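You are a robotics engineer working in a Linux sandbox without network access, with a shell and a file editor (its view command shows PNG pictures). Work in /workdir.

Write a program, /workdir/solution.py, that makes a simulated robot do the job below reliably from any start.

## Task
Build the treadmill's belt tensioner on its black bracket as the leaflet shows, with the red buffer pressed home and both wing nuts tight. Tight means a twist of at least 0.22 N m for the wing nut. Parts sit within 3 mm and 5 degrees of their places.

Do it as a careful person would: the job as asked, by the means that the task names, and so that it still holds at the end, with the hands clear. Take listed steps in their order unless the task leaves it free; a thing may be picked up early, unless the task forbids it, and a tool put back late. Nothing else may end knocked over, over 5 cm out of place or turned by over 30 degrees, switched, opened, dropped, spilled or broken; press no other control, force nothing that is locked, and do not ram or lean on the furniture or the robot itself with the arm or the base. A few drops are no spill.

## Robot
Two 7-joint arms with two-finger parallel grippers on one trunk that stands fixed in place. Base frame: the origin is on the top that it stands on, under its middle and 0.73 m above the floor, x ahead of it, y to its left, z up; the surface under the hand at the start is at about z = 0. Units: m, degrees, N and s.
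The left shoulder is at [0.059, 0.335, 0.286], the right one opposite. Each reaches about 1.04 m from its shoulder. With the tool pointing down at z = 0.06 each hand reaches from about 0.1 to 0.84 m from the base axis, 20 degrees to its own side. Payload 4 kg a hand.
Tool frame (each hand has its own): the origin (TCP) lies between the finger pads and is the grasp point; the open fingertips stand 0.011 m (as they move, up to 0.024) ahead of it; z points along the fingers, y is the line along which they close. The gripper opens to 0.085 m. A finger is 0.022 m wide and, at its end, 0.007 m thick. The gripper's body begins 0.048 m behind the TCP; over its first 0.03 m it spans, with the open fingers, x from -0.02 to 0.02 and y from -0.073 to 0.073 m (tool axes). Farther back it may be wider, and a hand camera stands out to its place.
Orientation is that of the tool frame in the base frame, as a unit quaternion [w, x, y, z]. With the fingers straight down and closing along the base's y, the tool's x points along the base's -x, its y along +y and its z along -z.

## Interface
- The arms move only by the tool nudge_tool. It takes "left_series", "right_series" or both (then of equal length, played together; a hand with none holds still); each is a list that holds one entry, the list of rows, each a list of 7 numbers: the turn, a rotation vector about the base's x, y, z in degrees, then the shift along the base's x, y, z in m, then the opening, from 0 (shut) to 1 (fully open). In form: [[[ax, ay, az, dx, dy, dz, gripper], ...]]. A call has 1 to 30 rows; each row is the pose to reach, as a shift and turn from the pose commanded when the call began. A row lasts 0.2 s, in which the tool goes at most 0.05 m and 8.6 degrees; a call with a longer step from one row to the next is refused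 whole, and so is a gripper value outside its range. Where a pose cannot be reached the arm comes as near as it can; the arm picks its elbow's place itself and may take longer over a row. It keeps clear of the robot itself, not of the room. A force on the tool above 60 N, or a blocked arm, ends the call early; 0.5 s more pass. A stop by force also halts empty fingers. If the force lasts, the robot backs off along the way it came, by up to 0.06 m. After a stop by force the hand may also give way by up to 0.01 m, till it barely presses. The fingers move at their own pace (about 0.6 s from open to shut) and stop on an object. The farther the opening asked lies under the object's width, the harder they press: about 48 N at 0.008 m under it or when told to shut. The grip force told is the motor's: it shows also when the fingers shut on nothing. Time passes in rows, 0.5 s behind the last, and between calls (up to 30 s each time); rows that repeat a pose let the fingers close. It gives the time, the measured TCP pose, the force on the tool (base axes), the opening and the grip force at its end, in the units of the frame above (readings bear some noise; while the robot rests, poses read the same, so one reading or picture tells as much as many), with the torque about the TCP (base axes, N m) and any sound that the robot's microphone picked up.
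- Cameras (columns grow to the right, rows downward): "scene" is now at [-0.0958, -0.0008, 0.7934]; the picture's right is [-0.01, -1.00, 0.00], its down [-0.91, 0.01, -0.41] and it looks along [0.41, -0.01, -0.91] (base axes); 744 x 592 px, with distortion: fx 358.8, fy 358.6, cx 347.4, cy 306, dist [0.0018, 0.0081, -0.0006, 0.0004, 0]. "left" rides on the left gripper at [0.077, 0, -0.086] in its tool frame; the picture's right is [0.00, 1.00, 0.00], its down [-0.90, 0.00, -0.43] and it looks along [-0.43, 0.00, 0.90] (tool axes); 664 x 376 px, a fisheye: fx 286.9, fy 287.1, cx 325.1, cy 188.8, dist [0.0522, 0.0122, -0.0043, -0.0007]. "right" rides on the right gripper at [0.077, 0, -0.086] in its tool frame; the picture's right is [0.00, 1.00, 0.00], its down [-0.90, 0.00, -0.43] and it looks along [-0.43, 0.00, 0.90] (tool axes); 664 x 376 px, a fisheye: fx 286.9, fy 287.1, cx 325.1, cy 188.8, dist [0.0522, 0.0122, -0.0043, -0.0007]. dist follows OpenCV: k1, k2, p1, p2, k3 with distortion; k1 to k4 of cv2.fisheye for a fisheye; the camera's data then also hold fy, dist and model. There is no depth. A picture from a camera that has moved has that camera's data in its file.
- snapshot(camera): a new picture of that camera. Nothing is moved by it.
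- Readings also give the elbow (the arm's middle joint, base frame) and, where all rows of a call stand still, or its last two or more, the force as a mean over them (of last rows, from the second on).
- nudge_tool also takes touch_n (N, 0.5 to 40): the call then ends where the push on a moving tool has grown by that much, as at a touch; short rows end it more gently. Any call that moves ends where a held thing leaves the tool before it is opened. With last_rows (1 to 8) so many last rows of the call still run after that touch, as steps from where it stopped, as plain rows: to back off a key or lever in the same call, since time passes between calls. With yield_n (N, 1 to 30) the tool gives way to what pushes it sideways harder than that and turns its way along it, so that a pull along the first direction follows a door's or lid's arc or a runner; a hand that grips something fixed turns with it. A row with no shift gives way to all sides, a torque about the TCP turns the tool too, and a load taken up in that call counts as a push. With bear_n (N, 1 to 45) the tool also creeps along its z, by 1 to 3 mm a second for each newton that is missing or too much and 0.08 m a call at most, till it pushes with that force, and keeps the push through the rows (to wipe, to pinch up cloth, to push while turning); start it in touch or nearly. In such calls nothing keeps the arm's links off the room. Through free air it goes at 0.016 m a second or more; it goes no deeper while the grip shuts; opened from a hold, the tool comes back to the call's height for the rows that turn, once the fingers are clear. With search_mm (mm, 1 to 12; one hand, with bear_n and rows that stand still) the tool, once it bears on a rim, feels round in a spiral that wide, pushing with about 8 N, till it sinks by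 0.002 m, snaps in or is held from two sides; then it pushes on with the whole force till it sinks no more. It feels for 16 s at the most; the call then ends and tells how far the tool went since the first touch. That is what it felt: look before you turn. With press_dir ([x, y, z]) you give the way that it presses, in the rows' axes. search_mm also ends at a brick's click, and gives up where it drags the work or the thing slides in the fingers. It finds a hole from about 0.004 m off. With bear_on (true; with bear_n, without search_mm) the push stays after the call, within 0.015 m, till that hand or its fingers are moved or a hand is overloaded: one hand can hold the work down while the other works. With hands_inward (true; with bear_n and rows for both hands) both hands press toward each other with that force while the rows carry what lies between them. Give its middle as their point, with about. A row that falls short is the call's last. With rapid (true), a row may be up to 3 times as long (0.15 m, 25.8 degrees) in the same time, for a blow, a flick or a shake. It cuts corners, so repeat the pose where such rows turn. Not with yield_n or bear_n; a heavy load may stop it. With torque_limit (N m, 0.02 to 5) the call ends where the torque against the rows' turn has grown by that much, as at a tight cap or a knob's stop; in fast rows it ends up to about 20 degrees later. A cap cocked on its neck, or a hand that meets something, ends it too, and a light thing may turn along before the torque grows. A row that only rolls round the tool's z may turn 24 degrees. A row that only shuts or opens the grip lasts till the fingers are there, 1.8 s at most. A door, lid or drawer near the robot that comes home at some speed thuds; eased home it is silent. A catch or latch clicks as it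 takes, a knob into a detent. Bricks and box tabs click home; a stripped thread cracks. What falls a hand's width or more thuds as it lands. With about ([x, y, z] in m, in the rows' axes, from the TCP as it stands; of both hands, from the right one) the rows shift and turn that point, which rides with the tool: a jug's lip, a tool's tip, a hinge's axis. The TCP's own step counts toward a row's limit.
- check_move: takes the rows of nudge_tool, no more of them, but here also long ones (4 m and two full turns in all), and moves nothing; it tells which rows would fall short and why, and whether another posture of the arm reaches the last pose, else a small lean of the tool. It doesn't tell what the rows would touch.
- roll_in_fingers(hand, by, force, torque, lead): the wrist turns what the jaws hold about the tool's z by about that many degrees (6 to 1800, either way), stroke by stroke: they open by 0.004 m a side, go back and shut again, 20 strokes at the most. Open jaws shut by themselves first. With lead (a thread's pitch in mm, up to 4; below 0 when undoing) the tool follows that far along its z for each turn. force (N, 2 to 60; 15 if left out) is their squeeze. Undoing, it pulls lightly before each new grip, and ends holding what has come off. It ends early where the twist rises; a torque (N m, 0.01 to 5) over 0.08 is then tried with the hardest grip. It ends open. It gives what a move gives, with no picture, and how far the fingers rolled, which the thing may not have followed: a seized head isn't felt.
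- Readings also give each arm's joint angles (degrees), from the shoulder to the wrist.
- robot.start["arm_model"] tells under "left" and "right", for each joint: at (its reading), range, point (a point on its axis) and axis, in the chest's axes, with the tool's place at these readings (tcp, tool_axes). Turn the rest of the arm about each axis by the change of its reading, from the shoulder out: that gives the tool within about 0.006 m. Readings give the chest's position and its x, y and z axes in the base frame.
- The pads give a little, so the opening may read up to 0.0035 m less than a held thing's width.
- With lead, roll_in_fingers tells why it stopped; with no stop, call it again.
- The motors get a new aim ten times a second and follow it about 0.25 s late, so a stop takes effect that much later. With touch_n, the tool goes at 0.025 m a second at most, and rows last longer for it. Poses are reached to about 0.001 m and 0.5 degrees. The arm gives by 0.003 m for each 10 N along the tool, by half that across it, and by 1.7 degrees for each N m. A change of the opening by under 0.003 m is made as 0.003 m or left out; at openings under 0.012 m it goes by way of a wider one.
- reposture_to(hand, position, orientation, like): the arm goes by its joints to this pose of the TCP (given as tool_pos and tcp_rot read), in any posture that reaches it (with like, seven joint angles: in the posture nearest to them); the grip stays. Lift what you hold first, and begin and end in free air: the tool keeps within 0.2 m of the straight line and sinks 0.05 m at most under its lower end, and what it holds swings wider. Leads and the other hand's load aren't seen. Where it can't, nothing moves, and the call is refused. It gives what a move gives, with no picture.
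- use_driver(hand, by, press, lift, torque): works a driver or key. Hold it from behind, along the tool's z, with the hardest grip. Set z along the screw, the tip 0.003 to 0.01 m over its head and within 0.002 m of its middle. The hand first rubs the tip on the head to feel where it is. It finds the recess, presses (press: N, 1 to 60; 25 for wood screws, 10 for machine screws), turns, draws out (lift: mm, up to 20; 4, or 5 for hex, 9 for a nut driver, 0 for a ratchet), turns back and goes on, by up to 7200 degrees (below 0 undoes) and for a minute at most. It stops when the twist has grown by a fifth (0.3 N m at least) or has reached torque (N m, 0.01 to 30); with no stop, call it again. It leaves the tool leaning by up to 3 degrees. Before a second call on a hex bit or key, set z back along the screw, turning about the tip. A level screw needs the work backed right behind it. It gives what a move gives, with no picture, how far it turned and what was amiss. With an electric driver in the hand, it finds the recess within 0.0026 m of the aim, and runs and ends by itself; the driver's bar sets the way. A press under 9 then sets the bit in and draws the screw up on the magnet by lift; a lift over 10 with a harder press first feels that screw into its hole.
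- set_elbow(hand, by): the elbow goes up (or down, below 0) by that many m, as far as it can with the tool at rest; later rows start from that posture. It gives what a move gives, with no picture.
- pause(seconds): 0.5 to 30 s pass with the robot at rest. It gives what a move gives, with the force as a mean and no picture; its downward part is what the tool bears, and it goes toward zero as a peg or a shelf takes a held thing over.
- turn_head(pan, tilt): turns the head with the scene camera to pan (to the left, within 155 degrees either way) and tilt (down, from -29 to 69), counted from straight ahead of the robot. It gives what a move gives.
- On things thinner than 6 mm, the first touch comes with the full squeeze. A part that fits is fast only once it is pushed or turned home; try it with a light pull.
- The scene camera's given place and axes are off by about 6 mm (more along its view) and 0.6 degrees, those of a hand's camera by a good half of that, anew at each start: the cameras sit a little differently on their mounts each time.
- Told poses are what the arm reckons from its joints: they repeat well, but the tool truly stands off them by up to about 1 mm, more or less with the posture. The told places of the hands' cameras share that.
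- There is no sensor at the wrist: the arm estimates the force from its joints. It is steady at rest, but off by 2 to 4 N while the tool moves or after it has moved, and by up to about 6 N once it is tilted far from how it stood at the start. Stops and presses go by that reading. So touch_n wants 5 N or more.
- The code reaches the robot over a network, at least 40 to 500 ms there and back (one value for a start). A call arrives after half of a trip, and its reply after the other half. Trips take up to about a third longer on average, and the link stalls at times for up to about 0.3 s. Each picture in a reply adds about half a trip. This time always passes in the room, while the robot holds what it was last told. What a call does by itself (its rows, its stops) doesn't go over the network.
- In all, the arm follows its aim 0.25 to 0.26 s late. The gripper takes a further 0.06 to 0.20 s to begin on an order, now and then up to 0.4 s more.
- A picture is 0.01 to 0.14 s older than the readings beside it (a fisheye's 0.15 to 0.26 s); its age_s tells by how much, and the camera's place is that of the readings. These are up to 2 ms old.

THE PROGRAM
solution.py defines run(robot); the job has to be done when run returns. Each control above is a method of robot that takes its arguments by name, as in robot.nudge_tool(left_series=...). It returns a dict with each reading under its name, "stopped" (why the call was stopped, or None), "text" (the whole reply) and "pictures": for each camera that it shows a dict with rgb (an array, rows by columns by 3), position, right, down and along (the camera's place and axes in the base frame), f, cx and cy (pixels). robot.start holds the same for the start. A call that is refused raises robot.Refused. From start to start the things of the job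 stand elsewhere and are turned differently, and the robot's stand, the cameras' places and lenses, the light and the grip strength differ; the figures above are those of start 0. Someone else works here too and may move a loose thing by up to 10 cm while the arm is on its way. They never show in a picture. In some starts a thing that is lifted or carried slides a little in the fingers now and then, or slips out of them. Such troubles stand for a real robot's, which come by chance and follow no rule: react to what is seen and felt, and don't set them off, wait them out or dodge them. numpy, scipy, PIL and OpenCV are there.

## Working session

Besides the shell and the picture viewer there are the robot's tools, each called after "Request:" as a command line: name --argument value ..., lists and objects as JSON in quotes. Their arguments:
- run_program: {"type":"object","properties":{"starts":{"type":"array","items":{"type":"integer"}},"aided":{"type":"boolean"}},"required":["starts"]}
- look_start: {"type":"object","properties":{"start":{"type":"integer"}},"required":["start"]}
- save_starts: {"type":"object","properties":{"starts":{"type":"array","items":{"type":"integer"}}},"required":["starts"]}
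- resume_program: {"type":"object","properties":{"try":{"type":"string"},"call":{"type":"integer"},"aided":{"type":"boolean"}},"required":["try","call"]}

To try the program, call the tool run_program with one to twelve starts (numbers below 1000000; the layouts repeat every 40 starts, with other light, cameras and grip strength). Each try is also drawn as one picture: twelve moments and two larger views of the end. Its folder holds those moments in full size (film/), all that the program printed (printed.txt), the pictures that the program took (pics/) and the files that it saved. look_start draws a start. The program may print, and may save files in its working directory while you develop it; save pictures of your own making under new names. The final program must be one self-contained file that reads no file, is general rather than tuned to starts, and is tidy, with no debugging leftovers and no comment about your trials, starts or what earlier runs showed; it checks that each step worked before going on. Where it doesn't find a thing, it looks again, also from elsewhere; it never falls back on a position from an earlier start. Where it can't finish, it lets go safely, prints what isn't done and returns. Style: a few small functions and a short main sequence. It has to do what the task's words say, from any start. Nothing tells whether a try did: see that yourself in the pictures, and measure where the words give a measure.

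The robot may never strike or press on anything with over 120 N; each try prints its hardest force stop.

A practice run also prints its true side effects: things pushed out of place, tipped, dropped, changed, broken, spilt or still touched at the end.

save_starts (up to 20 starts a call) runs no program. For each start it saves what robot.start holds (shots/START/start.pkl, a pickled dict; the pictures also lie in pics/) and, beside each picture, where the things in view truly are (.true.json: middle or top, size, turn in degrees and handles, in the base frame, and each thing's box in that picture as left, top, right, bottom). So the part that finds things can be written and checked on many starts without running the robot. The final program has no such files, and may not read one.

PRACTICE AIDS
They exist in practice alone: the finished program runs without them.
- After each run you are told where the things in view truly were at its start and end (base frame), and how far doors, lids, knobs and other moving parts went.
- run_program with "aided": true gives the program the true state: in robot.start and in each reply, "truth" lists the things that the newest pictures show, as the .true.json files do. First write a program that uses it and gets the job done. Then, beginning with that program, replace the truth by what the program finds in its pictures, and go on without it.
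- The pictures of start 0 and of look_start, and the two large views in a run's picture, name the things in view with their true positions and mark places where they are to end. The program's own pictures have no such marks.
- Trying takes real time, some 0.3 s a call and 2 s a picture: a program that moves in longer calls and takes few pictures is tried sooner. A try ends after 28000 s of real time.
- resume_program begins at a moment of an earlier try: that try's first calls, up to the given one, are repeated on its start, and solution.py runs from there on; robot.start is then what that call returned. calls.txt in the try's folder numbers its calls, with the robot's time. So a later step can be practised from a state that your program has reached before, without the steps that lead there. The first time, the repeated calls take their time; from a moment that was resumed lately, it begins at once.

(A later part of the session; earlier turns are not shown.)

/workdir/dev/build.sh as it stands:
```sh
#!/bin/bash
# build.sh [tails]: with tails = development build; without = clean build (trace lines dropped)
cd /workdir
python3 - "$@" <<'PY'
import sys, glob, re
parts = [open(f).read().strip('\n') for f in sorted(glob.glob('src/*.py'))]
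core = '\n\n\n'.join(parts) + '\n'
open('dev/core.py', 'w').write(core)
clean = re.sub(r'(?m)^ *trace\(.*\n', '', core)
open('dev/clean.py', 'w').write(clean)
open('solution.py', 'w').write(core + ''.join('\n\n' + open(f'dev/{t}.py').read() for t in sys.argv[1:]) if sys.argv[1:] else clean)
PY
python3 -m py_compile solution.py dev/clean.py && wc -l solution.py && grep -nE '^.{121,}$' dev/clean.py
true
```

```bash
cd /workdir; grep -vE 'check:|aside' runs/035_start370/trace.txt | cut -c1-220 | head -40; dev/build.sh
```

```text
28 748s survey <200.4,55.1,17.0 0.0,-0.0,-90.0> washer [196.  16.  39.] guide [  23. -202.   31.] pulley [ 249. -187.   23.] bearing [ 334. -220.   21.] bearing [ 170. -219.   21.] spacer [118. -20.   6.] washer [ 330. -
28 748s fetch washer
33 780s inspect left washer <195.6,15.9,36.8 -4.7,-5.4,-81.1> <196.4,15.8,38.7 -5.8,-6.8,-81.5> 0.78
35 784s plan left 18.04 25 lean 8.19 then 0.02 <200.3,55.6,37.8 0.0,-0.0,-74.9>
36 784s before grip 0.8,0.0,0.0 0.62
38 788s down -0.6,0.3,-0.3 -0.9,0.3,-1.7
39 790s grip 24.80 -1.1,0.7,-0.4 True -0.6,0.2,0.0
52 804s held washer <0.5,0.3,-0.0 0.0,0.1,-0.0> 0.63 <-1.4,-0.2,-1.9 0.8,-2.3,0.0> 0.77 <-1.8,-0.3,-2.5 1.1,-2.3,0.0> 0.78
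52 804s base <0.2,0.3,-0.1 0.0,-0.0,-0.3> 0.68
54 812s peck 0.0,0.0 0.4,0.2,0.7 -0.8,1.6,4.9 24.80 18.50
59 821s press 0.50 0.85 -0.7,0.4,0.5 12.70 
62 825s FITTED washer
64 831s ! Not done: nut, spacer, bearing, pulley, bearing, washer, nut, guide
64 831s end real 151.35 cpu 29.31
1707 solution.py
```

```bash
cd /workdir; export OMP_NUM_THREADS=1; cp -r src bak/src_ctx12c; cp solution.py bak/solution_036.py; grep -cE "trace|truth|pickle|open\(" solution.py; dev/py smoke.py 77 | tail -2
```

```text
0
fitted 12
```

Request:
run_program --starts '[372,373,374,375,376,377,378,379,380,381,382,383]' --aided false

```text
start 372: the program ran to its end; ended at 1231 s after 673 calls; force stops 0; side effects: none; picture: runs/036_start372/film.png
truly, at the start (base frame, m): pivot bush middle [0.116, -0.11, 0.011], turned 110.0 degrees; swing arm middle [0.272, 0.141, 0.051], turned 107.0 degrees; thick washer middle [0.38, 0.1, 0.019], turned -90.0 degrees; axle spacer middle [0.185, 0.078, 0.015], turned 131.0 degrees; ball bearing middle [0.22, -0.27, 0.022], turned -90.0 degrees; idler pulley middle [0.044, -0.111, 0.014], turned -103.0 degrees; ball bearing middle [0.385, -0.27, 0.022], turned -90.0 degrees; thick washer middle [0.38, -0.195, 0.019], turned -90.0 degrees; belt guide middle [0.299, -0.348, 0.04], turned 126.0 degrees; stop buffer middle [0.214, 0.235, 0.021], turned 93.0 degrees; wing nut middle [0.422, -0.005, 0.017], turned -112.0 degrees; wing nut middle [0.481, -0.248, 0.017], turned 147.0 degrees; tensioner leaflet middle [0.6, 0.15, 0.133], turned -90.0 degrees; peg middle [0.59, -0.35, 0.008], turned -6.0 degrees; peg tin middle [0.61, -0.26, 0.02], turned -90.0 degrees; tensioner parts board middle [0.335, -0.05, 0.011],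 turned -90.0 degrees
truly, at the end (base frame, m): swing arm middle [0.252, -0.042, 0.062], turned -91.0 degrees; thick washer middle [0.252, 0.006, 0.041], turned -88.0 degrees; idler pulley middle [0.251, -0.09, 0.063], turned -78.0 degrees; ball bearing middle [0.252, -0.09, 0.073], turned -59.0 degrees; thick washer middle [0.252, -0.09, 0.079], turned -67.0 degrees; belt guide middle [0.252, -0.133, 0.048], turned -90.0 degrees; stop buffer middle [0.252, -0.045, 0.029], turned 61.0 degrees; wing nut middle [0.252, 0.005, 0.053], turned -146.0 degrees; wing nut middle [0.251, -0.09, 0.092], turned -135.0 degrees; teal t-shirt middle [0.532, -0.728, 0.022], its own corners (two of the hem, then the upper outer ends) [[0.574, -0.748, 0.001], [0.539, -0.714, 0.022], [0.616, -0.795, 0.003], [0.564, -0.654, 0.001]], the middle of its top edge [0.432, -0.806, 0.004], 24% lying open; serviette middle [0.09, -0.823, 0.017], its own corners [[0.093, -0.754, 0.003], [0.021, -0.81, 0.001], [0.07, -0.959, 0.001], [0.17, -0.82, 0.001]], 34% lying open

start 373: the program ran to its end; ended at 1382 s after 691 calls; force stops 0; side effects: none; picture: runs/036_start373/film.png
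truly, at the start (base frame, m): pivot bush middle [0.152, 0.288, 0.011], turned 114.0 degrees; swing arm middle [0.3, 0.212, 0.054], turned -90.0 degrees; thick washer middle [0.38, 0.15, 0.019], turned -90.0 degrees; axle spacer middle [0.128, 0.018, 0.006], turned 167.0 degrees; ball bearing middle [0.22, -0.22, 0.022], turned -90.0 degrees; idler pulley middle [0.095, -0.109, 0.014], turned -70.0 degrees; ball bearing middle [0.385, -0.22, 0.022], turned -90.0 degrees; thick washer middle [0.38, -0.145, 0.019], turned -90.0 degrees; belt guide middle [0.187, -0.286, 0.04], turned -30.0 degrees; stop buffer middle [0.222, 0.274, 0.021], turned -42.0 degrees; wing nut middle [0.436, 0.1, 0.017], turned 94.0 degrees; wing nut middle [0.39, -0.314, 0.017], turned -138.0 degrees; tensioner parts board middle [0.335, 0.0, 0.011], turned -90.0 degrees; tensioner bracket middle [0.25, 0.0, 0.035], turned -90.0 degrees; tensioner leaflet middle [0.6, 0.2, 0.133], turned -90.0 degrees; peg tin middle [0.61, -0.21, 0.02], turned -90.0 degrees
truly, at the end (base frame, m): swing arm middle [0.251, 0.006, 0.062], turned -92.0 degrees; thick washer middle [0.251, 0.053, 0.041], turned -87.0 degrees; idler pulley middle [0.249, -0.042, 0.063], turned -50.0 degrees; ball bearing middle [0.249, -0.042, 0.072], turned -88.0 degrees; thick washer middle [0.249, -0.042, 0.079], turned -84.0 degrees; belt guide middle [0.249, -0.084, 0.048], turned -91.0 degrees; stop buffer middle [0.251, 0.004, 0.029], turned -53.0 degrees; wing nut middle [0.252, 0.054, 0.053], turned -79.0 degrees; wing nut middle [0.249, -0.042, 0.092], turned -121.0 degrees; teal t-shirt middle [0.532, -0.678, 0.022], its own corners (two of the hem, then the upper outer ends) [[0.574, -0.698, 0.001], [0.539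, -0.664, 0.022], [0.616, -0.745, 0.003], [0.564, -0.604, 0.001]], the middle of its top edge [0.432, -0.756, 0.004], 24% lying open; serviette middle [0.09, -0.773, 0.017], its own corners [[0.093, -0.704, 0.003], [0.021, -0.76, 0.001], [0.07, -0.909, 0.001], [0.17, -0.77, 0.001]], 34% lying open

start 374: the program ran to its end; ended at 1664 s after 824 calls; force stops 0; side effects: none; picture: runs/036_start374/film.png
truly, at the start (base frame, m): pivot bush middle [0.178, 0.223, 0.017], turned -159.0 degrees; swing arm middle [0.31, 0.155, 0.054], turned -170.0 degrees; thick washer middle [0.38, 0.05, 0.019], turned -90.0 degrees; axle spacer middle [0.163, -0.017, 0.008], turned 91.0 degrees; ball bearing middle [0.22, -0.32, 0.022], turned -90.0 degrees; idler pulley middle [0.292, -0.3, 0.023], turned 135.0 degrees; ball bearing middle [0.385, -0.32, 0.022], turned -90.0 degrees; thick washer middle [0.38, -0.245, 0.019], turned -90.0 degrees; belt guide middle [0.208, -0.451, 0.009], turned -121.0 degrees; stop buffer middle [0.155, 0.063, 0.012], turned 51.0 degrees; wing nut middle [0.325, -0.076, 0.017], turned 70.0 degrees; wing nut middle [0.447, -0.316, 0.017], turned -127.0 degrees; tensioner leaflet middle [0.6, 0.1, 0.133], turned -90.0 degrees; peg tin middle [0.61, -0.31, 0.02], turned -90.0 degrees; peg middle [0.59, -0.4, 0.008], turned -6.0 degrees; tensioner parts board middle [0.335, -0.1, 0.011], turned -90.0 degrees
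truly, at the end (base frame, m): pivot bush middle [0.252, -0.043, 0.028], turned -8.0 degrees; swing arm middle [0.252, -0.091, 0.062], turned -91.0 degrees; thick washer middle [0.252, -0.043, 0.041], turned -84.0 degrees; idler pulley middle [0.252, -0.138, 0.063], turned 123.0 degrees; ball bearing middle [0.251, -0.138, 0.073], turned -53.0 degrees; thick washer middle [0.251, -0.138, 0.079], turned -68.0 degrees; belt guide middle [0.251, -0.182, 0.048], turned 90.0 degrees; stop buffer middle [0.252, -0.094, 0.029], turned 22.0 degrees; wing nut middle [0.252, -0.044, 0.053], turned 41.0 degrees; wing nut middle [0.251, -0.138, 0.092], turned -136.0 degrees; teal t-shirt middle [0.532, -0.778, 0.022], its own corners (two of the hem, then the upper outer ends) [[0.574, -0.798, 0.001], [0.539, -0.764, 0.022], [0.616, -0.845, 0.003], [0.564, -0.704, 0.001]], the middle of its top edge [0.432, -0.856, 0.004], 24% lying open; serviette middle [0.09, -0.873, 0.017], its own corners [[0.093, -0.804, 0.003], [0.021, -0.86, 0.001], [0.07, -1.009, 0.001], [0.17, -0.87, 0.001]], 34% lying open
guide: the left hand was stopped on its way

start 375: the program ran to its end; ended at 1515 s after 837 calls; force stops 0; side effects: none; picture: runs/036_start375/film.png
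truly, at the start (base frame, m): pivot bush middle [0.114, 0.002, 0.011], turned 66.0 degrees; swing arm middle [0.3, 0.162, 0.054], turned -90.0 degrees; thick washer middle [0.38, 0.1, 0.019], turned -90.0 degrees; axle spacer middle [0.201, -0.183, 0.015], turned 96.0 degrees; ball bearing middle [0.22, -0.27, 0.022], turned -90.0 degrees; idler pulley middle [0.306, -0.188, 0.023], turned 2.0 degrees; ball bearing middle [0.385, -0.27, 0.022], turned -90.0 degrees; thick washer middle [0.38, -0.195, 0.019], turned -90.0 degrees; belt guide middle [0.25, -0.327, 0.04], turned -52.0 degrees; stop buffer middle [0.21, 0.149, 0.021], turned -104.0 degrees; wing nut middle [0.47, 0.041, 0.017], turned -107.0 degrees; wing nut middle [0.364, -0.072, 0.017], turned 136.0 degrees; tensioner parts board middle [0.335, -0.05, 0.011], turned -90.0 degrees; tensioner bracket middle [0.25, -0.05, 0.035], turned -90.0 degrees; peg middle [0.595, -0.405, 0.008], turned 5.0 degrees; tensioner leaflet middle [0.6, 0.15, 0.133], turned -90.0 degrees
truly, at the end (base frame, m): swing arm middle [0.252, -0.041, 0.062], turned -91.0 degrees; thick washer middle [0.252, 0.007, 0.041], turned -89.0 degrees; ball bearing middle [0.251, -0.088, 0.073], turned 79.0 degrees; idler pulley middle [0.251, -0.088, 0.063], turned 38.0 degrees; thick washer middle [0.251, -0.088, 0.079], turned -83.0 degrees; belt guide middle [0.251, -0.132, 0.048], turned -90.0 degrees; stop buffer middle [0.251, -0.044, 0.029], turned -115.0 degrees; wing nut middle [0.251, -0.088, 0.092], turned -134.0 degrees; wing nut middle [0.252, 0.006, 0.053], turned -126.0 degrees; teal t-shirt middle [0.532, -0.728, 0.022], its own corners (two of the hem, then the upper outer ends) [[0.574, -0.748, 0.001], [0.539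, -0.714, 0.022], [0.616, -0.795, 0.003], [0.564, -0.654, 0.001]], the middle of its top edge [0.432, -0.806, 0.004], 24% lying open; serviette middle [0.09, -0.823, 0.017], its own corners [[0.093, -0.754, 0.003], [0.021, -0.81, 0.001], [0.07, -0.959, 0.001], [0.17, -0.82, 0.001]], 34% lying open
bearing: the left hand was stopped on its way
bearing: the fingers did not get hold of the bearing
bearing: the bearing could not be taken as it lay
bearing: the left hand was stopped on its way

start 376: the program ran to its end; ended at 1459 s after 731 calls; force stops 0; side effects: none; picture: runs/036_start376/film.png
truly, at the start (base frame, m): pivot bush middle [0.106, 0.109, 0.011], turned 121.0 degrees; swing arm middle [0.295, 0.133, 0.052], turned -98.0 degrees; thick washer middle [0.38, 0.1, 0.019], turned -90.0 degrees; axle spacer middle [0.126, 0.011, 0.006], turned 0.0 degrees; ball bearing middle [0.22, -0.27, 0.022], turned -90.0 degrees; idler pulley middle [0.1, -0.168, 0.014], turned 52.0 degrees; ball bearing middle [0.385, -0.27, 0.022], turned -90.0 degrees; thick washer middle [0.38, -0.195, 0.019], turned -90.0 degrees; belt guide middle [0.216, -0.394, 0.031], turned -112.0 degrees; stop buffer middle [0.191, 0.25, 0.021], turned 21.0 degrees; wing nut middle [0.401, -0.052, 0.017], turned 87.0 degrees; wing nut middle [0.481, -0.095, 0.017], turned 145.0 degrees; tensioner leaflet middle [0.6, 0.15, 0.133], turned -90.0 degrees; tensioner parts board middle [0.335, -0.05, 0.011], turned -90.0 degrees; peg tin middle [0.61, -0.26, 0.02], turned -90.0 degrees; tensioner bracket middle [0.25, -0.05, 0.035], turned -90.0 degrees
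truly, at the end (base frame, m): swing arm middle [0.252, -0.043, 0.062], turned -91.0 degrees; thick washer middle [0.251, 0.004, 0.041], turned -79.0 degrees; idler pulley middle [0.251, -0.09, 0.063], turned 97.0 degrees; ball bearing middle [0.251, -0.09, 0.072], turned -53.0 degrees; thick washer middle [0.251, -0.09, 0.079], turned -68.0 degrees; belt guide middle [0.25, -0.134, 0.048], turned -91.0 degrees; wing nut middle [0.252, 0.005, 0.053], turned -147.0 degrees; wing nut middle [0.251, -0.091, 0.092], turned 120.0 degrees; teal t-shirt middle [0.532, -0.728, 0.022], its own corners (two of the hem, then the upper outer ends) [[0.574, -0.748, 0.001], [0.539, -0.714, 0.022], [0.616, -0.795, 0.003], [0.564, -0.654, 0.001]], the middle of its top edge [0.432, -0.806, 0.004], 24% lying open; serviette middle [0.09, -0.823, 0.017], its own corners [[0.093, -0.754, 0.003], [0.021, -0.81, 0.001], [0.07, -0.959, 0.001], [0.17, -0.82, 0.001]], 34% lying open
nut: the right hand was stopped on its way

start 377: the program ran to its end; ended at 1372 s after 780 calls; force stops 0; side effects: none; picture: runs/036_start377/film.png
truly, at the start (base frame, m): pivot bush middle [0.151, 0.249, 0.011], turned -54.0 degrees; swing arm middle [0.259, 0.384, 0.043], turned -176.0 degrees; thick washer middle [0.38, 0.2, 0.019], turned -90.0 degrees; axle spacer middle [0.132, -0.021, 0.006], turned 165.0 degrees; ball bearing middle [0.22, -0.17, 0.022], turned -90.0 degrees; idler pulley middle [0.15, -0.109, 0.014], turned 37.0 degrees; ball bearing middle [0.385, -0.17, 0.022], turned -90.0 degrees; thick washer middle [0.38, -0.095, 0.019], turned -90.0 degrees; belt guide middle [0.065, -0.159, 0.031], turned 22.0 degrees; stop buffer middle [0.268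, 0.256, 0.021], turned -32.0 degrees; wing nut middle [0.334, 0.289, 0.017], turned -99.0 degrees; wing nut middle [0.481, -0.019, 0.017], turned 11.0 degrees; tensioner leaflet middle [0.603, 0.241, 0.133], turned -91.0 degrees; peg tin middle [0.61, -0.16, 0.02], turned -90.0 degrees; tensioner parts board middle [0.335, 0.05, 0.011], turned -90.0 degrees; peg middle [0.59, -0.25, 0.008], turned -6.0 degrees
truly, at the end (base frame, m): swing arm middle [0.25, 0.057, 0.062], turned -92.0 degrees; thick washer middle [0.251, 0.104, 0.041], turned -113.0 degrees; ball bearing middle [0.249, 0.009, 0.072], turned 105.0 degrees; idler pulley middle [0.25, 0.009, 0.063], turned 47.0 degrees; thick washer middle [0.249, 0.009, 0.079], turned -85.0 degrees; belt guide middle [0.249, -0.034, 0.048], turned 89.0 degrees; stop buffer middle [0.25, 0.054, 0.029], turned -54.0 degrees; wing nut middle [0.252, 0.104, 0.053], turned 107.0 degrees; wing nut middle [0.249, 0.009, 0.092], turned -122.0 degrees; serviette middle [0.09, -0.723, 0.017], its own corners [[0.093, -0.654, 0.003], [0.021, -0.71, 0.001], [0.07, -0.859, 0.001], [0.17, -0.72, 0.001]], 34% lying open; teal t-shirt middle [0.532, -0.628, 0.022], its own corners (two of the hem, then the upper outer ends) [[0.574, -0.648, 0.001], [0.539, -0.614, 0.022], [0.616, -0.695, 0.003], [0.564, -0.554, 0.001]], the middle of its top edge [0.432, -0.706, 0.004], 24% lying open
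nut: the nut has slipped out of the fingers
bearing: the left hand was stopped on its way
bearing: no bearing is to be seen

start 378: the program ran to its end; ended at 1512 s after 844 calls; force stops 0; side effects: none; picture: runs/036_start378/film.png
truly, at the start (base frame, m): pivot bush middle [0.3, 0.182, 0.02], turned -154.0 degrees; swing arm middle [0.243, 0.32, 0.046], turned 29.0 degrees; thick washer middle [0.38, 0.2, 0.019], turned -90.0 degrees; axle spacer middle [0.259, -0.094, 0.015], turned 116.0 degrees; ball bearing middle [0.22, -0.17, 0.022], turned -90.0 degrees; idler pulley middle [0.12, 0.005, 0.014], turned -106.0 degrees; ball bearing middle [0.385, -0.17, 0.022], turned -90.0 degrees; thick washer middle [0.38, -0.095, 0.019], turned -90.0 degrees; belt guide middle [0.155, -0.214, 0.031], turned -2.0 degrees; stop buffer middle [0.128, 0.085, 0.012], turned 80.0 degrees; wing nut middle [0.368, 0.293, 0.017], turned -97.0 degrees; wing nut middle [0.43, -0.117, 0.017], turned 114.0 degrees; peg tin middle [0.61, -0.16, 0.02], turned -90.0 degrees; peg middle [0.59, -0.25, 0.008], turned -6.0 degrees; tensioner parts board middle [0.335, 0.05, 0.011], turned -90.0 degrees; tensioner leaflet middle [0.6, 0.25, 0.133], turned -90.0 degrees
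truly, at the end (base frame, m): swing arm middle [0.252, 0.056, 0.062], turned -91.0 degrees; thick washer middle [0.251, 0.103, 0.041], turned -98.0 degrees; idler pulley middle [0.252, 0.008, 0.063], turned -147.0 degrees; ball bearing middle [0.252, 0.008, 0.072], turned -93.0 degrees; thick washer middle [0.252, 0.008, 0.079], turned -97.0 degrees; belt guide middle [0.251, -0.035, 0.048], turned -91.0 degrees; stop buffer middle [0.251, 0.053, 0.029], turned 62.0 degrees; wing nut middle [0.251, 0.103, 0.053], turned -146.0 degrees; wing nut middle [0.251, 0.008, 0.092], turned 119.0 degrees; serviette middle [0.09, -0.723, 0.017], its own corners [[0.093, -0.654, 0.003], [0.021, -0.71, 0.001], [0.07, -0.859, 0.001], [0.17, -0.72, 0.001]], 34% lying open; teal t-shirt middle [0.532, -0.628, 0.022], its own corners (two of the hem, then the upper outer ends) [[0.574, -0.648, 0.001], [0.539, -0.614, 0.022], [0.616, -0.695, 0.003], [0.564, -0.554, 0.001]], the middle of its top edge [0.432, -0.706, 0.004], 24% lying open
buffer: the buffer is no longer where it was
nut: the nut is no longer where it was
nut: the nut could not be taken as it lay
nut: the nut is no longer where it was
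nut: the nut has slipped out of the fingers

start 379: the program ran to its end; ended at 1706 s after 979 calls; force stops 0; side effects: none; picture: runs/036_start379/film.png
truly, at the start (base frame, m): pivot bush middle [0.189, 0.21, 0.02], turned 130.0 degrees; swing arm middle [0.193, 0.352, 0.046], turned 175.0 degrees; thick washer middle [0.38, 0.2, 0.019], turned -90.0 degrees; axle spacer middle [0.163, -0.077, 0.006], turned 130.0 degrees; ball bearing middle [0.22, -0.17, 0.022], turned -90.0 degrees; idler pulley middle [0.281, -0.135, 0.023], turned 174.0 degrees; ball bearing middle [0.385, -0.17, 0.022], turned -90.0 degrees; thick washer middle [0.38, -0.095, 0.019], turned -90.0 degrees; belt guide middle [0.037, -0.158, 0.031], turned 63.0 degrees; stop buffer middle [0.279, 0.222, 0.021], turned -17.0 degrees; wing nut middle [0.398, 0.087, 0.017], turned 149.0 degrees; wing nut middle [0.445, -0.017, 0.017], turned 57.0 degrees; tensioner leaflet middle [0.6, 0.25, 0.133], turned -90.0 degrees; peg tin middle [0.61, -0.16, 0.02], turned -90.0 degrees; peg middle [0.59, -0.25, 0.008], turned -6.0 degrees; tensioner parts board middle [0.335, 0.05, 0.011], turned -90.0 degrees
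truly, at the end (base frame, m): swing arm middle [0.252, 0.056, 0.062], turned -91.0 degrees; thick washer middle [0.251, 0.103, 0.041], turned -113.0 degrees; idler pulley middle [0.251, 0.008, 0.063], turned 170.0 degrees; ball bearing middle [0.251, 0.008, 0.073], turned -94.0 degrees; thick washer middle [0.251, 0.008, 0.079], turned -99.0 degrees; belt guide middle [0.252, -0.035, 0.048], turned 89.0 degrees; stop buffer middle [0.252, 0.053, 0.029], turned -22.0 degrees; wing nut middle [0.252, 0.103, 0.053], turned -67.0 degrees; wing nut middle [0.251, 0.008, 0.092], turned -61.0 degrees; serviette middle [0.09, -0.723, 0.017], its own corners [[0.093, -0.654, 0.003], [0.021, -0.71, 0.001], [0.07, -0.859, 0.001], [0.17, -0.72, 0.001]], 34% lying open; teal t-shirt middle [0.532, -0.628, 0.022], its own corners (two of the hem, then the upper outer ends) [[0.574, -0.648, 0.001], [0.539, -0.614, 0.022], [0.616, -0.695, 0.003], [0.564, -0.554, 0.001]], the middle of its top edge [0.432, -0.706, 0.004], 24% lying open

start 380: the program ran to its end; ended at 1234 s after 693 calls; force stops 0; side effects: none; picture: runs/036_start380/film.png
truly, at the start (base frame, m): pivot bush middle [0.143, 0.083, 0.02], turned -14.0 degrees; swing arm middle [0.268, 0.188, 0.05], turned -166.0 degrees; thick washer middle [0.33, 0.1, 0.019], turned -90.0 degrees; axle spacer middle [0.131, -0.177, 0.015], turned -73.0 degrees; ball bearing middle [0.17, -0.27, 0.022], turned -90.0 degrees; idler pulley middle [0.051, -0.122, 0.014], turned -23.0 degrees; ball bearing middle [0.335, -0.27, 0.022], turned -90.0 degrees; thick washer middle [0.33, -0.195, 0.019], turned -90.0 degrees; belt guide middle [0.189, -0.362, 0.04], turned -72.0 degrees; stop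 buffer middle [0.008, 0.149, 0.012], turned -20.0 degrees; wing nut middle [0.43, -0.039, 0.017], turned -87.0 degrees; wing nut middle [0.373, -0.063, 0.017], turned -88.0 degrees; tensioner leaflet middle [0.55, 0.15, 0.133], turned -90.0 degrees; tensioner parts board middle [0.285, -0.05, 0.011], turned -90.0 degrees; peg middle [0.545, -0.405, 0.008], turned 5.0 degrees; peg middle [0.54, -0.35, 0.008], turned -6.0 degrees
truly, at the end (base frame, m): swing arm middle [0.201, -0.044, 0.062], turned -91.0 degrees; thick washer middle [0.201, 0.003, 0.041], turned -84.0 degrees; idler pulley middle [0.201, -0.092, 0.063], turned -15.0 degrees; ball bearing middle [0.201, -0.092, 0.072], turned -47.0 degrees; thick washer middle [0.2, -0.092, 0.079], turned -53.0 degrees; belt guide middle [0.2, -0.135, 0.048], turned -91.0 degrees; stop buffer middle [0.201, -0.047, 0.029], turned -53.0 degrees; wing nut middle [0.2, -0.092, 0.092], turned -76.0 degrees; wing nut middle [0.201, 0.003, 0.053], turned -82.0 degrees; teal t-shirt middle [0.482, -0.728, 0.022], its own corners (two of the hem, then the upper outer ends) [[0.524, -0.748, 0.001], [0.489, -0.714, 0.022], [0.566, -0.795, 0.003], [0.514, -0.654, 0.001]], the middle of its top edge [0.382, -0.806, 0.004], 24% lying open; serviette middle [0.04, -0.823, 0.017], its own corners [[0.043, -0.754, 0.003], [-0.029, -0.81, 0.001], [0.02, -0.959, 0.001], [0.12, -0.82, 0.001]], 34% lying open

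start 381: the program ran to its end; ended at 1466 s after 702 calls; force stops 0; side effects: none; picture: runs/036_start381/film.png
truly, at the start (base frame, m): pivot bush middle [0.239, 0.18, 0.02], turned -100.0 degrees; swing arm middle [0.3, 0.262, 0.054], turned -90.0 degrees; thick washer middle [0.38, 0.2, 0.019], turned -90.0 degrees; axle spacer middle [0.152, 0.108, 0.006], turned 19.0 degrees; ball bearing middle [0.22, -0.17, 0.022], turned -90.0 degrees; idler pulley middle [0.264, -0.106, 0.023], turned -69.0 degrees; ball bearing middle [0.385, -0.17, 0.022], turned -90.0 degrees; thick washer middle [0.38, -0.095, 0.019], turned -90.0 degrees; belt guide middle [0.224, -0.312, 0.031], turned 79.0 degrees; stop buffer middle [0.163, 0.251, 0.012], turned 120.0 degrees; wing nut middle [0.453, 0.199, 0.017], turned 28.0 degrees; wing nut middle [0.457, -0.081, 0.017], turned -109.0 degrees; tensioner parts board middle [0.335, 0.05, 0.011], turned -90.0 degrees; peg tin middle [0.61, -0.16, 0.02], turned -90.0 degrees; tensioner bracket middle [0.25, 0.05, 0.035], turned -90.0 degrees; peg middle [0.59, -0.25, 0.008], turned -6.0 degrees
truly, at the end (base frame, m): swing arm middle [0.251, 0.055, 0.062], turned -90.0 degrees; thick washer middle [0.252, 0.104, 0.041], turned -98.0 degrees; idler pulley middle [0.251, 0.008, 0.063], turned -54.0 degrees; ball bearing middle [0.251, 0.008, 0.072], turned -101.0 degrees; thick washer middle [0.252, 0.008, 0.079], turned -93.0 degrees; belt guide middle [0.251, -0.035, 0.048], turned 90.0 degrees; wing nut middle [0.251, 0.104, 0.053], turned -68.0 degrees; wing nut middle [0.251, 0.008, 0.092], turned -119.0 degrees; serviette middle [0.09, -0.723, 0.017], its own corners [[0.093, -0.654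, 0.003], [0.021, -0.71, 0.001], [0.07, -0.859, 0.001], [0.17, -0.72, 0.001]], 34% lying open; teal t-shirt middle [0.532, -0.628, 0.022], its own corners (two of the hem, then the upper outer ends) [[0.574, -0.648, 0.001], [0.539, -0.614, 0.022], [0.616, -0.695, 0.003], [0.564, -0.554, 0.001]], the middle of its top edge [0.432, -0.706, 0.004], 24% lying open

start 382: the program ran to its end; ended at 2122 s after 1025 calls; force stops 0; side effects: none; picture: runs/036_start382/film.png
truly, at the start (base frame, m): pivot bush middle [0.299, 0.093, 0.02], turned -146.0 degrees; swing arm middle [0.145, 0.146, 0.037], turned -91.0 degrees; thick washer middle [0.38, 0.05, 0.019], turned -90.0 degrees; axle spacer middle [0.142, -0.215, 0.006], turned 176.0 degrees; ball bearing middle [0.22, -0.32, 0.022], turned -90.0 degrees; idler pulley middle [0.156, -0.271, 0.019], turned -90.0 degrees; ball bearing middle [0.385, -0.32, 0.022], turned -90.0 degrees; thick washer middle [0.38, -0.245, 0.019], turned -90.0 degrees; belt guide middle [0.21, -0.387, 0.04], turned 66.0 degrees; stop buffer middle [0.202, 0.184, 0.021], turned 141.0 degrees; wing nut middle [0.457, -0.008, 0.017], turned -121.0 degrees; wing nut middle [0.483, -0.208, 0.017], turned 102.0 degrees; tensioner leaflet middle [0.6, 0.1, 0.133], turned -90.0 degrees; peg tin middle [0.61, -0.31, 0.02], turned -90.0 degrees; peg middle [0.59, -0.4, 0.008], turned -6.0 degrees; peg middle [0.595, -0.455, 0.008], turned 5.0 degrees
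truly, at the end (base frame, m): pivot bush middle [0.252, -0.047, 0.028], turned -172.0 degrees; swing arm middle [0.251, -0.094, 0.062], turned -92.0 degrees; thick washer middle [0.252, -0.047, 0.041], turned -79.0 degrees; idler pulley middle [0.25, -0.142, 0.063], turned -156.0 degrees; ball bearing middle [0.25, -0.142, 0.072], turned -92.0 degrees; thick washer middle [0.249, -0.142, 0.079], turned -69.0 degrees; belt guide middle [0.25, -0.185, 0.048], turned 89.0 degrees; stop buffer middle [0.251, -0.097, 0.029], turned 179.0 degrees; wing nut middle [0.251, -0.047, 0.053], turned -86.0 degrees; wing nut middle [0.25, -0.142, 0.092], turned -77.0 degrees; teal t-shirt middle [0.532, -0.778, 0.022], its own corners (two of the hem, then the upper outer ends) [[0.574, -0.798, 0.001], [0.539, -0.764, 0.022], [0.616, -0.845, 0.003], [0.564, -0.704, 0.001]], the middle of its top edge [0.432, -0.856, 0.004], 24% lying open; serviette middle [0.09, -0.873, 0.017], its own corners [[0.093, -0.804, 0.003], [0.021, -0.86, 0.001], [0.07, -1.009, 0.001], [0.17, -0.87, 0.001]], 34% lying open
buffer: the right hand was stopped on its way
nut: the right hand was stopped on its way
pulley: the left hand was stopped on its way
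pulley: the left hand was stopped on its way
bearing: the right hand was stopped on its way
guide: the left hand was stopped on its way

start 383: the program ran to its end; ended at 1704 s after 755 calls; force stops 0; side effects: none; picture: runs/036_start383/film.png
truly, at the start (base frame, m): pivot bush middle [0.235, 0.49, 0.02], turned 92.0 degrees; swing arm middle [0.125, 0.474, 0.042], turned 26.0 degrees; thick washer middle [0.38, 0.4, 0.019], turned -90.0 degrees; axle spacer middle [0.17, 0.266, 0.01], turned -2.0 degrees; ball bearing middle [0.22, 0.03, 0.022], turned -90.0 degrees; idler pulley middle [0.1, 0.197, 0.014], turned -105.0 degrees; ball bearing middle [0.385, 0.03, 0.022], turned -90.0 degrees; thick washer middle [0.38, 0.105, 0.019], turned -90.0 degrees; belt guide middle [0.103, 0.036, 0.031], turned 9.0 degrees; stop buffer middle [0.291, 0.466, 0.021], turned 23.0 degrees; wing nut middle [0.344, 0.473, 0.017], turned 133.0 degrees; wing nut middle [0.459, 0.207, 0.017], turned -108.0 degrees; tensioner leaflet middle [0.6, 0.45, 0.133], turned -90.0 degrees; peg middle [0.59, -0.05, 0.008], turned -6.0 degrees; peg tin middle [0.61, 0.04, 0.02], turned -90.0 degrees; peg middle [0.595, -0.105, 0.008], turned 5.0 degrees
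truly, at the end (base frame, m): swing arm middle [0.251, 0.26, 0.062], turned -92.0 degrees; thick washer middle [0.251, 0.307, 0.041], turned -129.0 degrees; idler pulley middle [0.25, 0.212, 0.063], turned -74.0 degrees; ball bearing middle [0.25, 0.212, 0.073], turned -64.0 degrees; thick washer middle [0.25, 0.212, 0.079], turned -85.0 degrees; belt guide middle [0.25, 0.169, 0.048], turned -90.0 degrees; stop buffer middle [0.251, 0.257, 0.029], turned -52.0 degrees; wing nut middle [0.251, 0.307, 0.053], turned 49.0 degrees; wing nut middle [0.25, 0.212, 0.092], turned 148.0 degrees; serviette middle [0.09, -0.523, 0.017], its own corners [[0.093, -0.454, 0.003], [0.021, -0.51, 0.001], [0.07, -0.659, 0.001], [0.17, -0.52, 0.001]], 34% lying open
buffer: the buffer is no longer where it was
```

```bash
cd /workdir; cmp solution.py runs/036_start383/solution.py && cmp solution.py bak/solution_036.py && echo same; grep -nE "trace|truth|pickle|open\(|start [0-9]|run [0-9]" solution.py; grep -n "#" solution.py | grep -v "# ---" | cut -c1-150; grep -n "TWIST" solution.py; python3 - <<'E'
from PIL import Image, ImageDraw
import glob
out=Image.new('RGB',(4*380,3*330))
for i,s in enumerate(range(372,384)):
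    f=sorted(glob.glob(f'/workdir/runs/036_start{s}/film/*.png'))[-1]
    im=Image.open(f).convert('RGB'); w,h=im.size
    im=im.crop((int(w*.2),int(h*.12),int(w*.85),int(h*.83))).resize((380,330),Image.LANCZOS); ImageDraw.Draw(im).text((4,4),str(s),fill=(255,255,0))
    out.paste(im,(i%4*380,i//4*330))
out.save('/tmp/ends.png')
E
```

```text
same
478:BEHIND = Shape([Prism([(250, -17), (450, -17), (450, 255), (345, 255)], -400, 105, SIDEWAYS),  # the leaflet
483:LEDGE = Shape([box(36, 74, -28, 28, 88, 109)])  # stands out from the trunk
736:COLOURS = {  # lowest and highest hue, saturation and brightness
741:LOOKS = {  # colour and radius from above, in the order in which the parts are sought
746:RESTS = {  # the ways in which a part may lie
757:LANDING = Shape([box(15, 80, -22, 22, 8, 25)])  # holds the middle of a part that lies on the swing arm
936:STEPS = [  # where each part sits on its base, how far above that it engages, and the opening that presses it
955:FACES = {  # where a part can be held: how wide it is between which heights, and how far down the fingertips go
1136:    if part.kind == "guide":  # one of its end faces has to show, to tell where its holes are
1504:STIFFNESS, HARDEST, SLACK = 3.3, 51, 2.4  # N for each mm that the arm gives, N, mm
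950:HUB, PITCH, TWIST = 10, 1.25, 0.42
1601:        stopped = hand.move(*goals, torque_limit=TWIST)
```

View /tmp/ends.png

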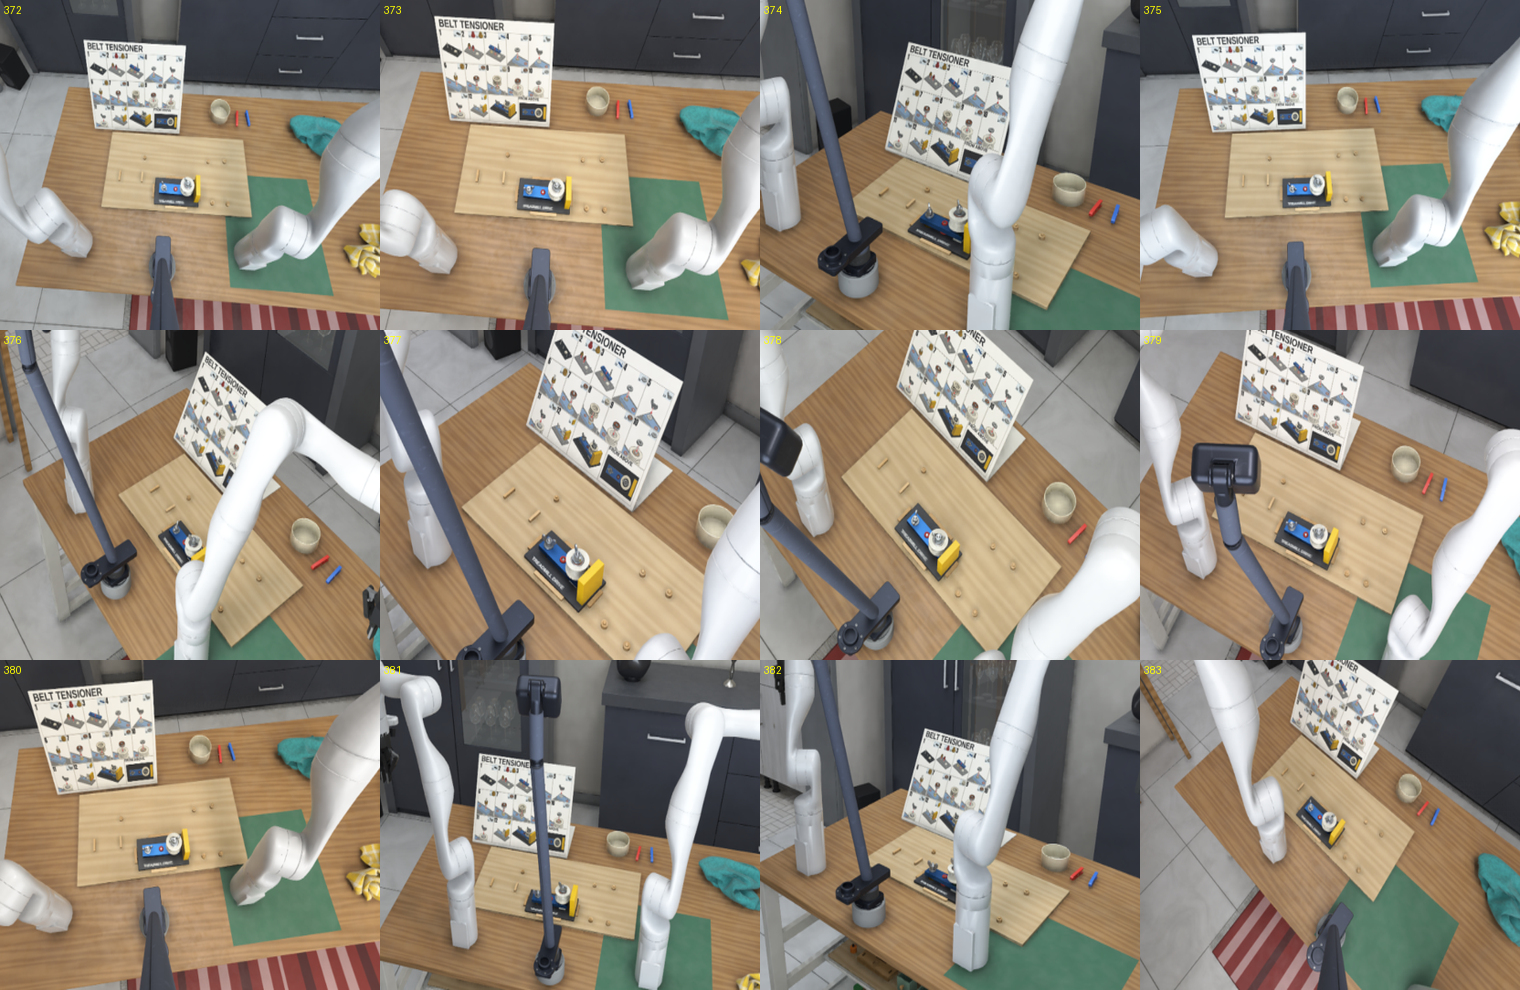

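```bash
cd /workdir && cmp solution.py bak/solution_036.py && echo same && python3 -m py_compile solution.py && echo compiles && wc -l solution.py
```

```text
same
compiles
1707 solution.py
```

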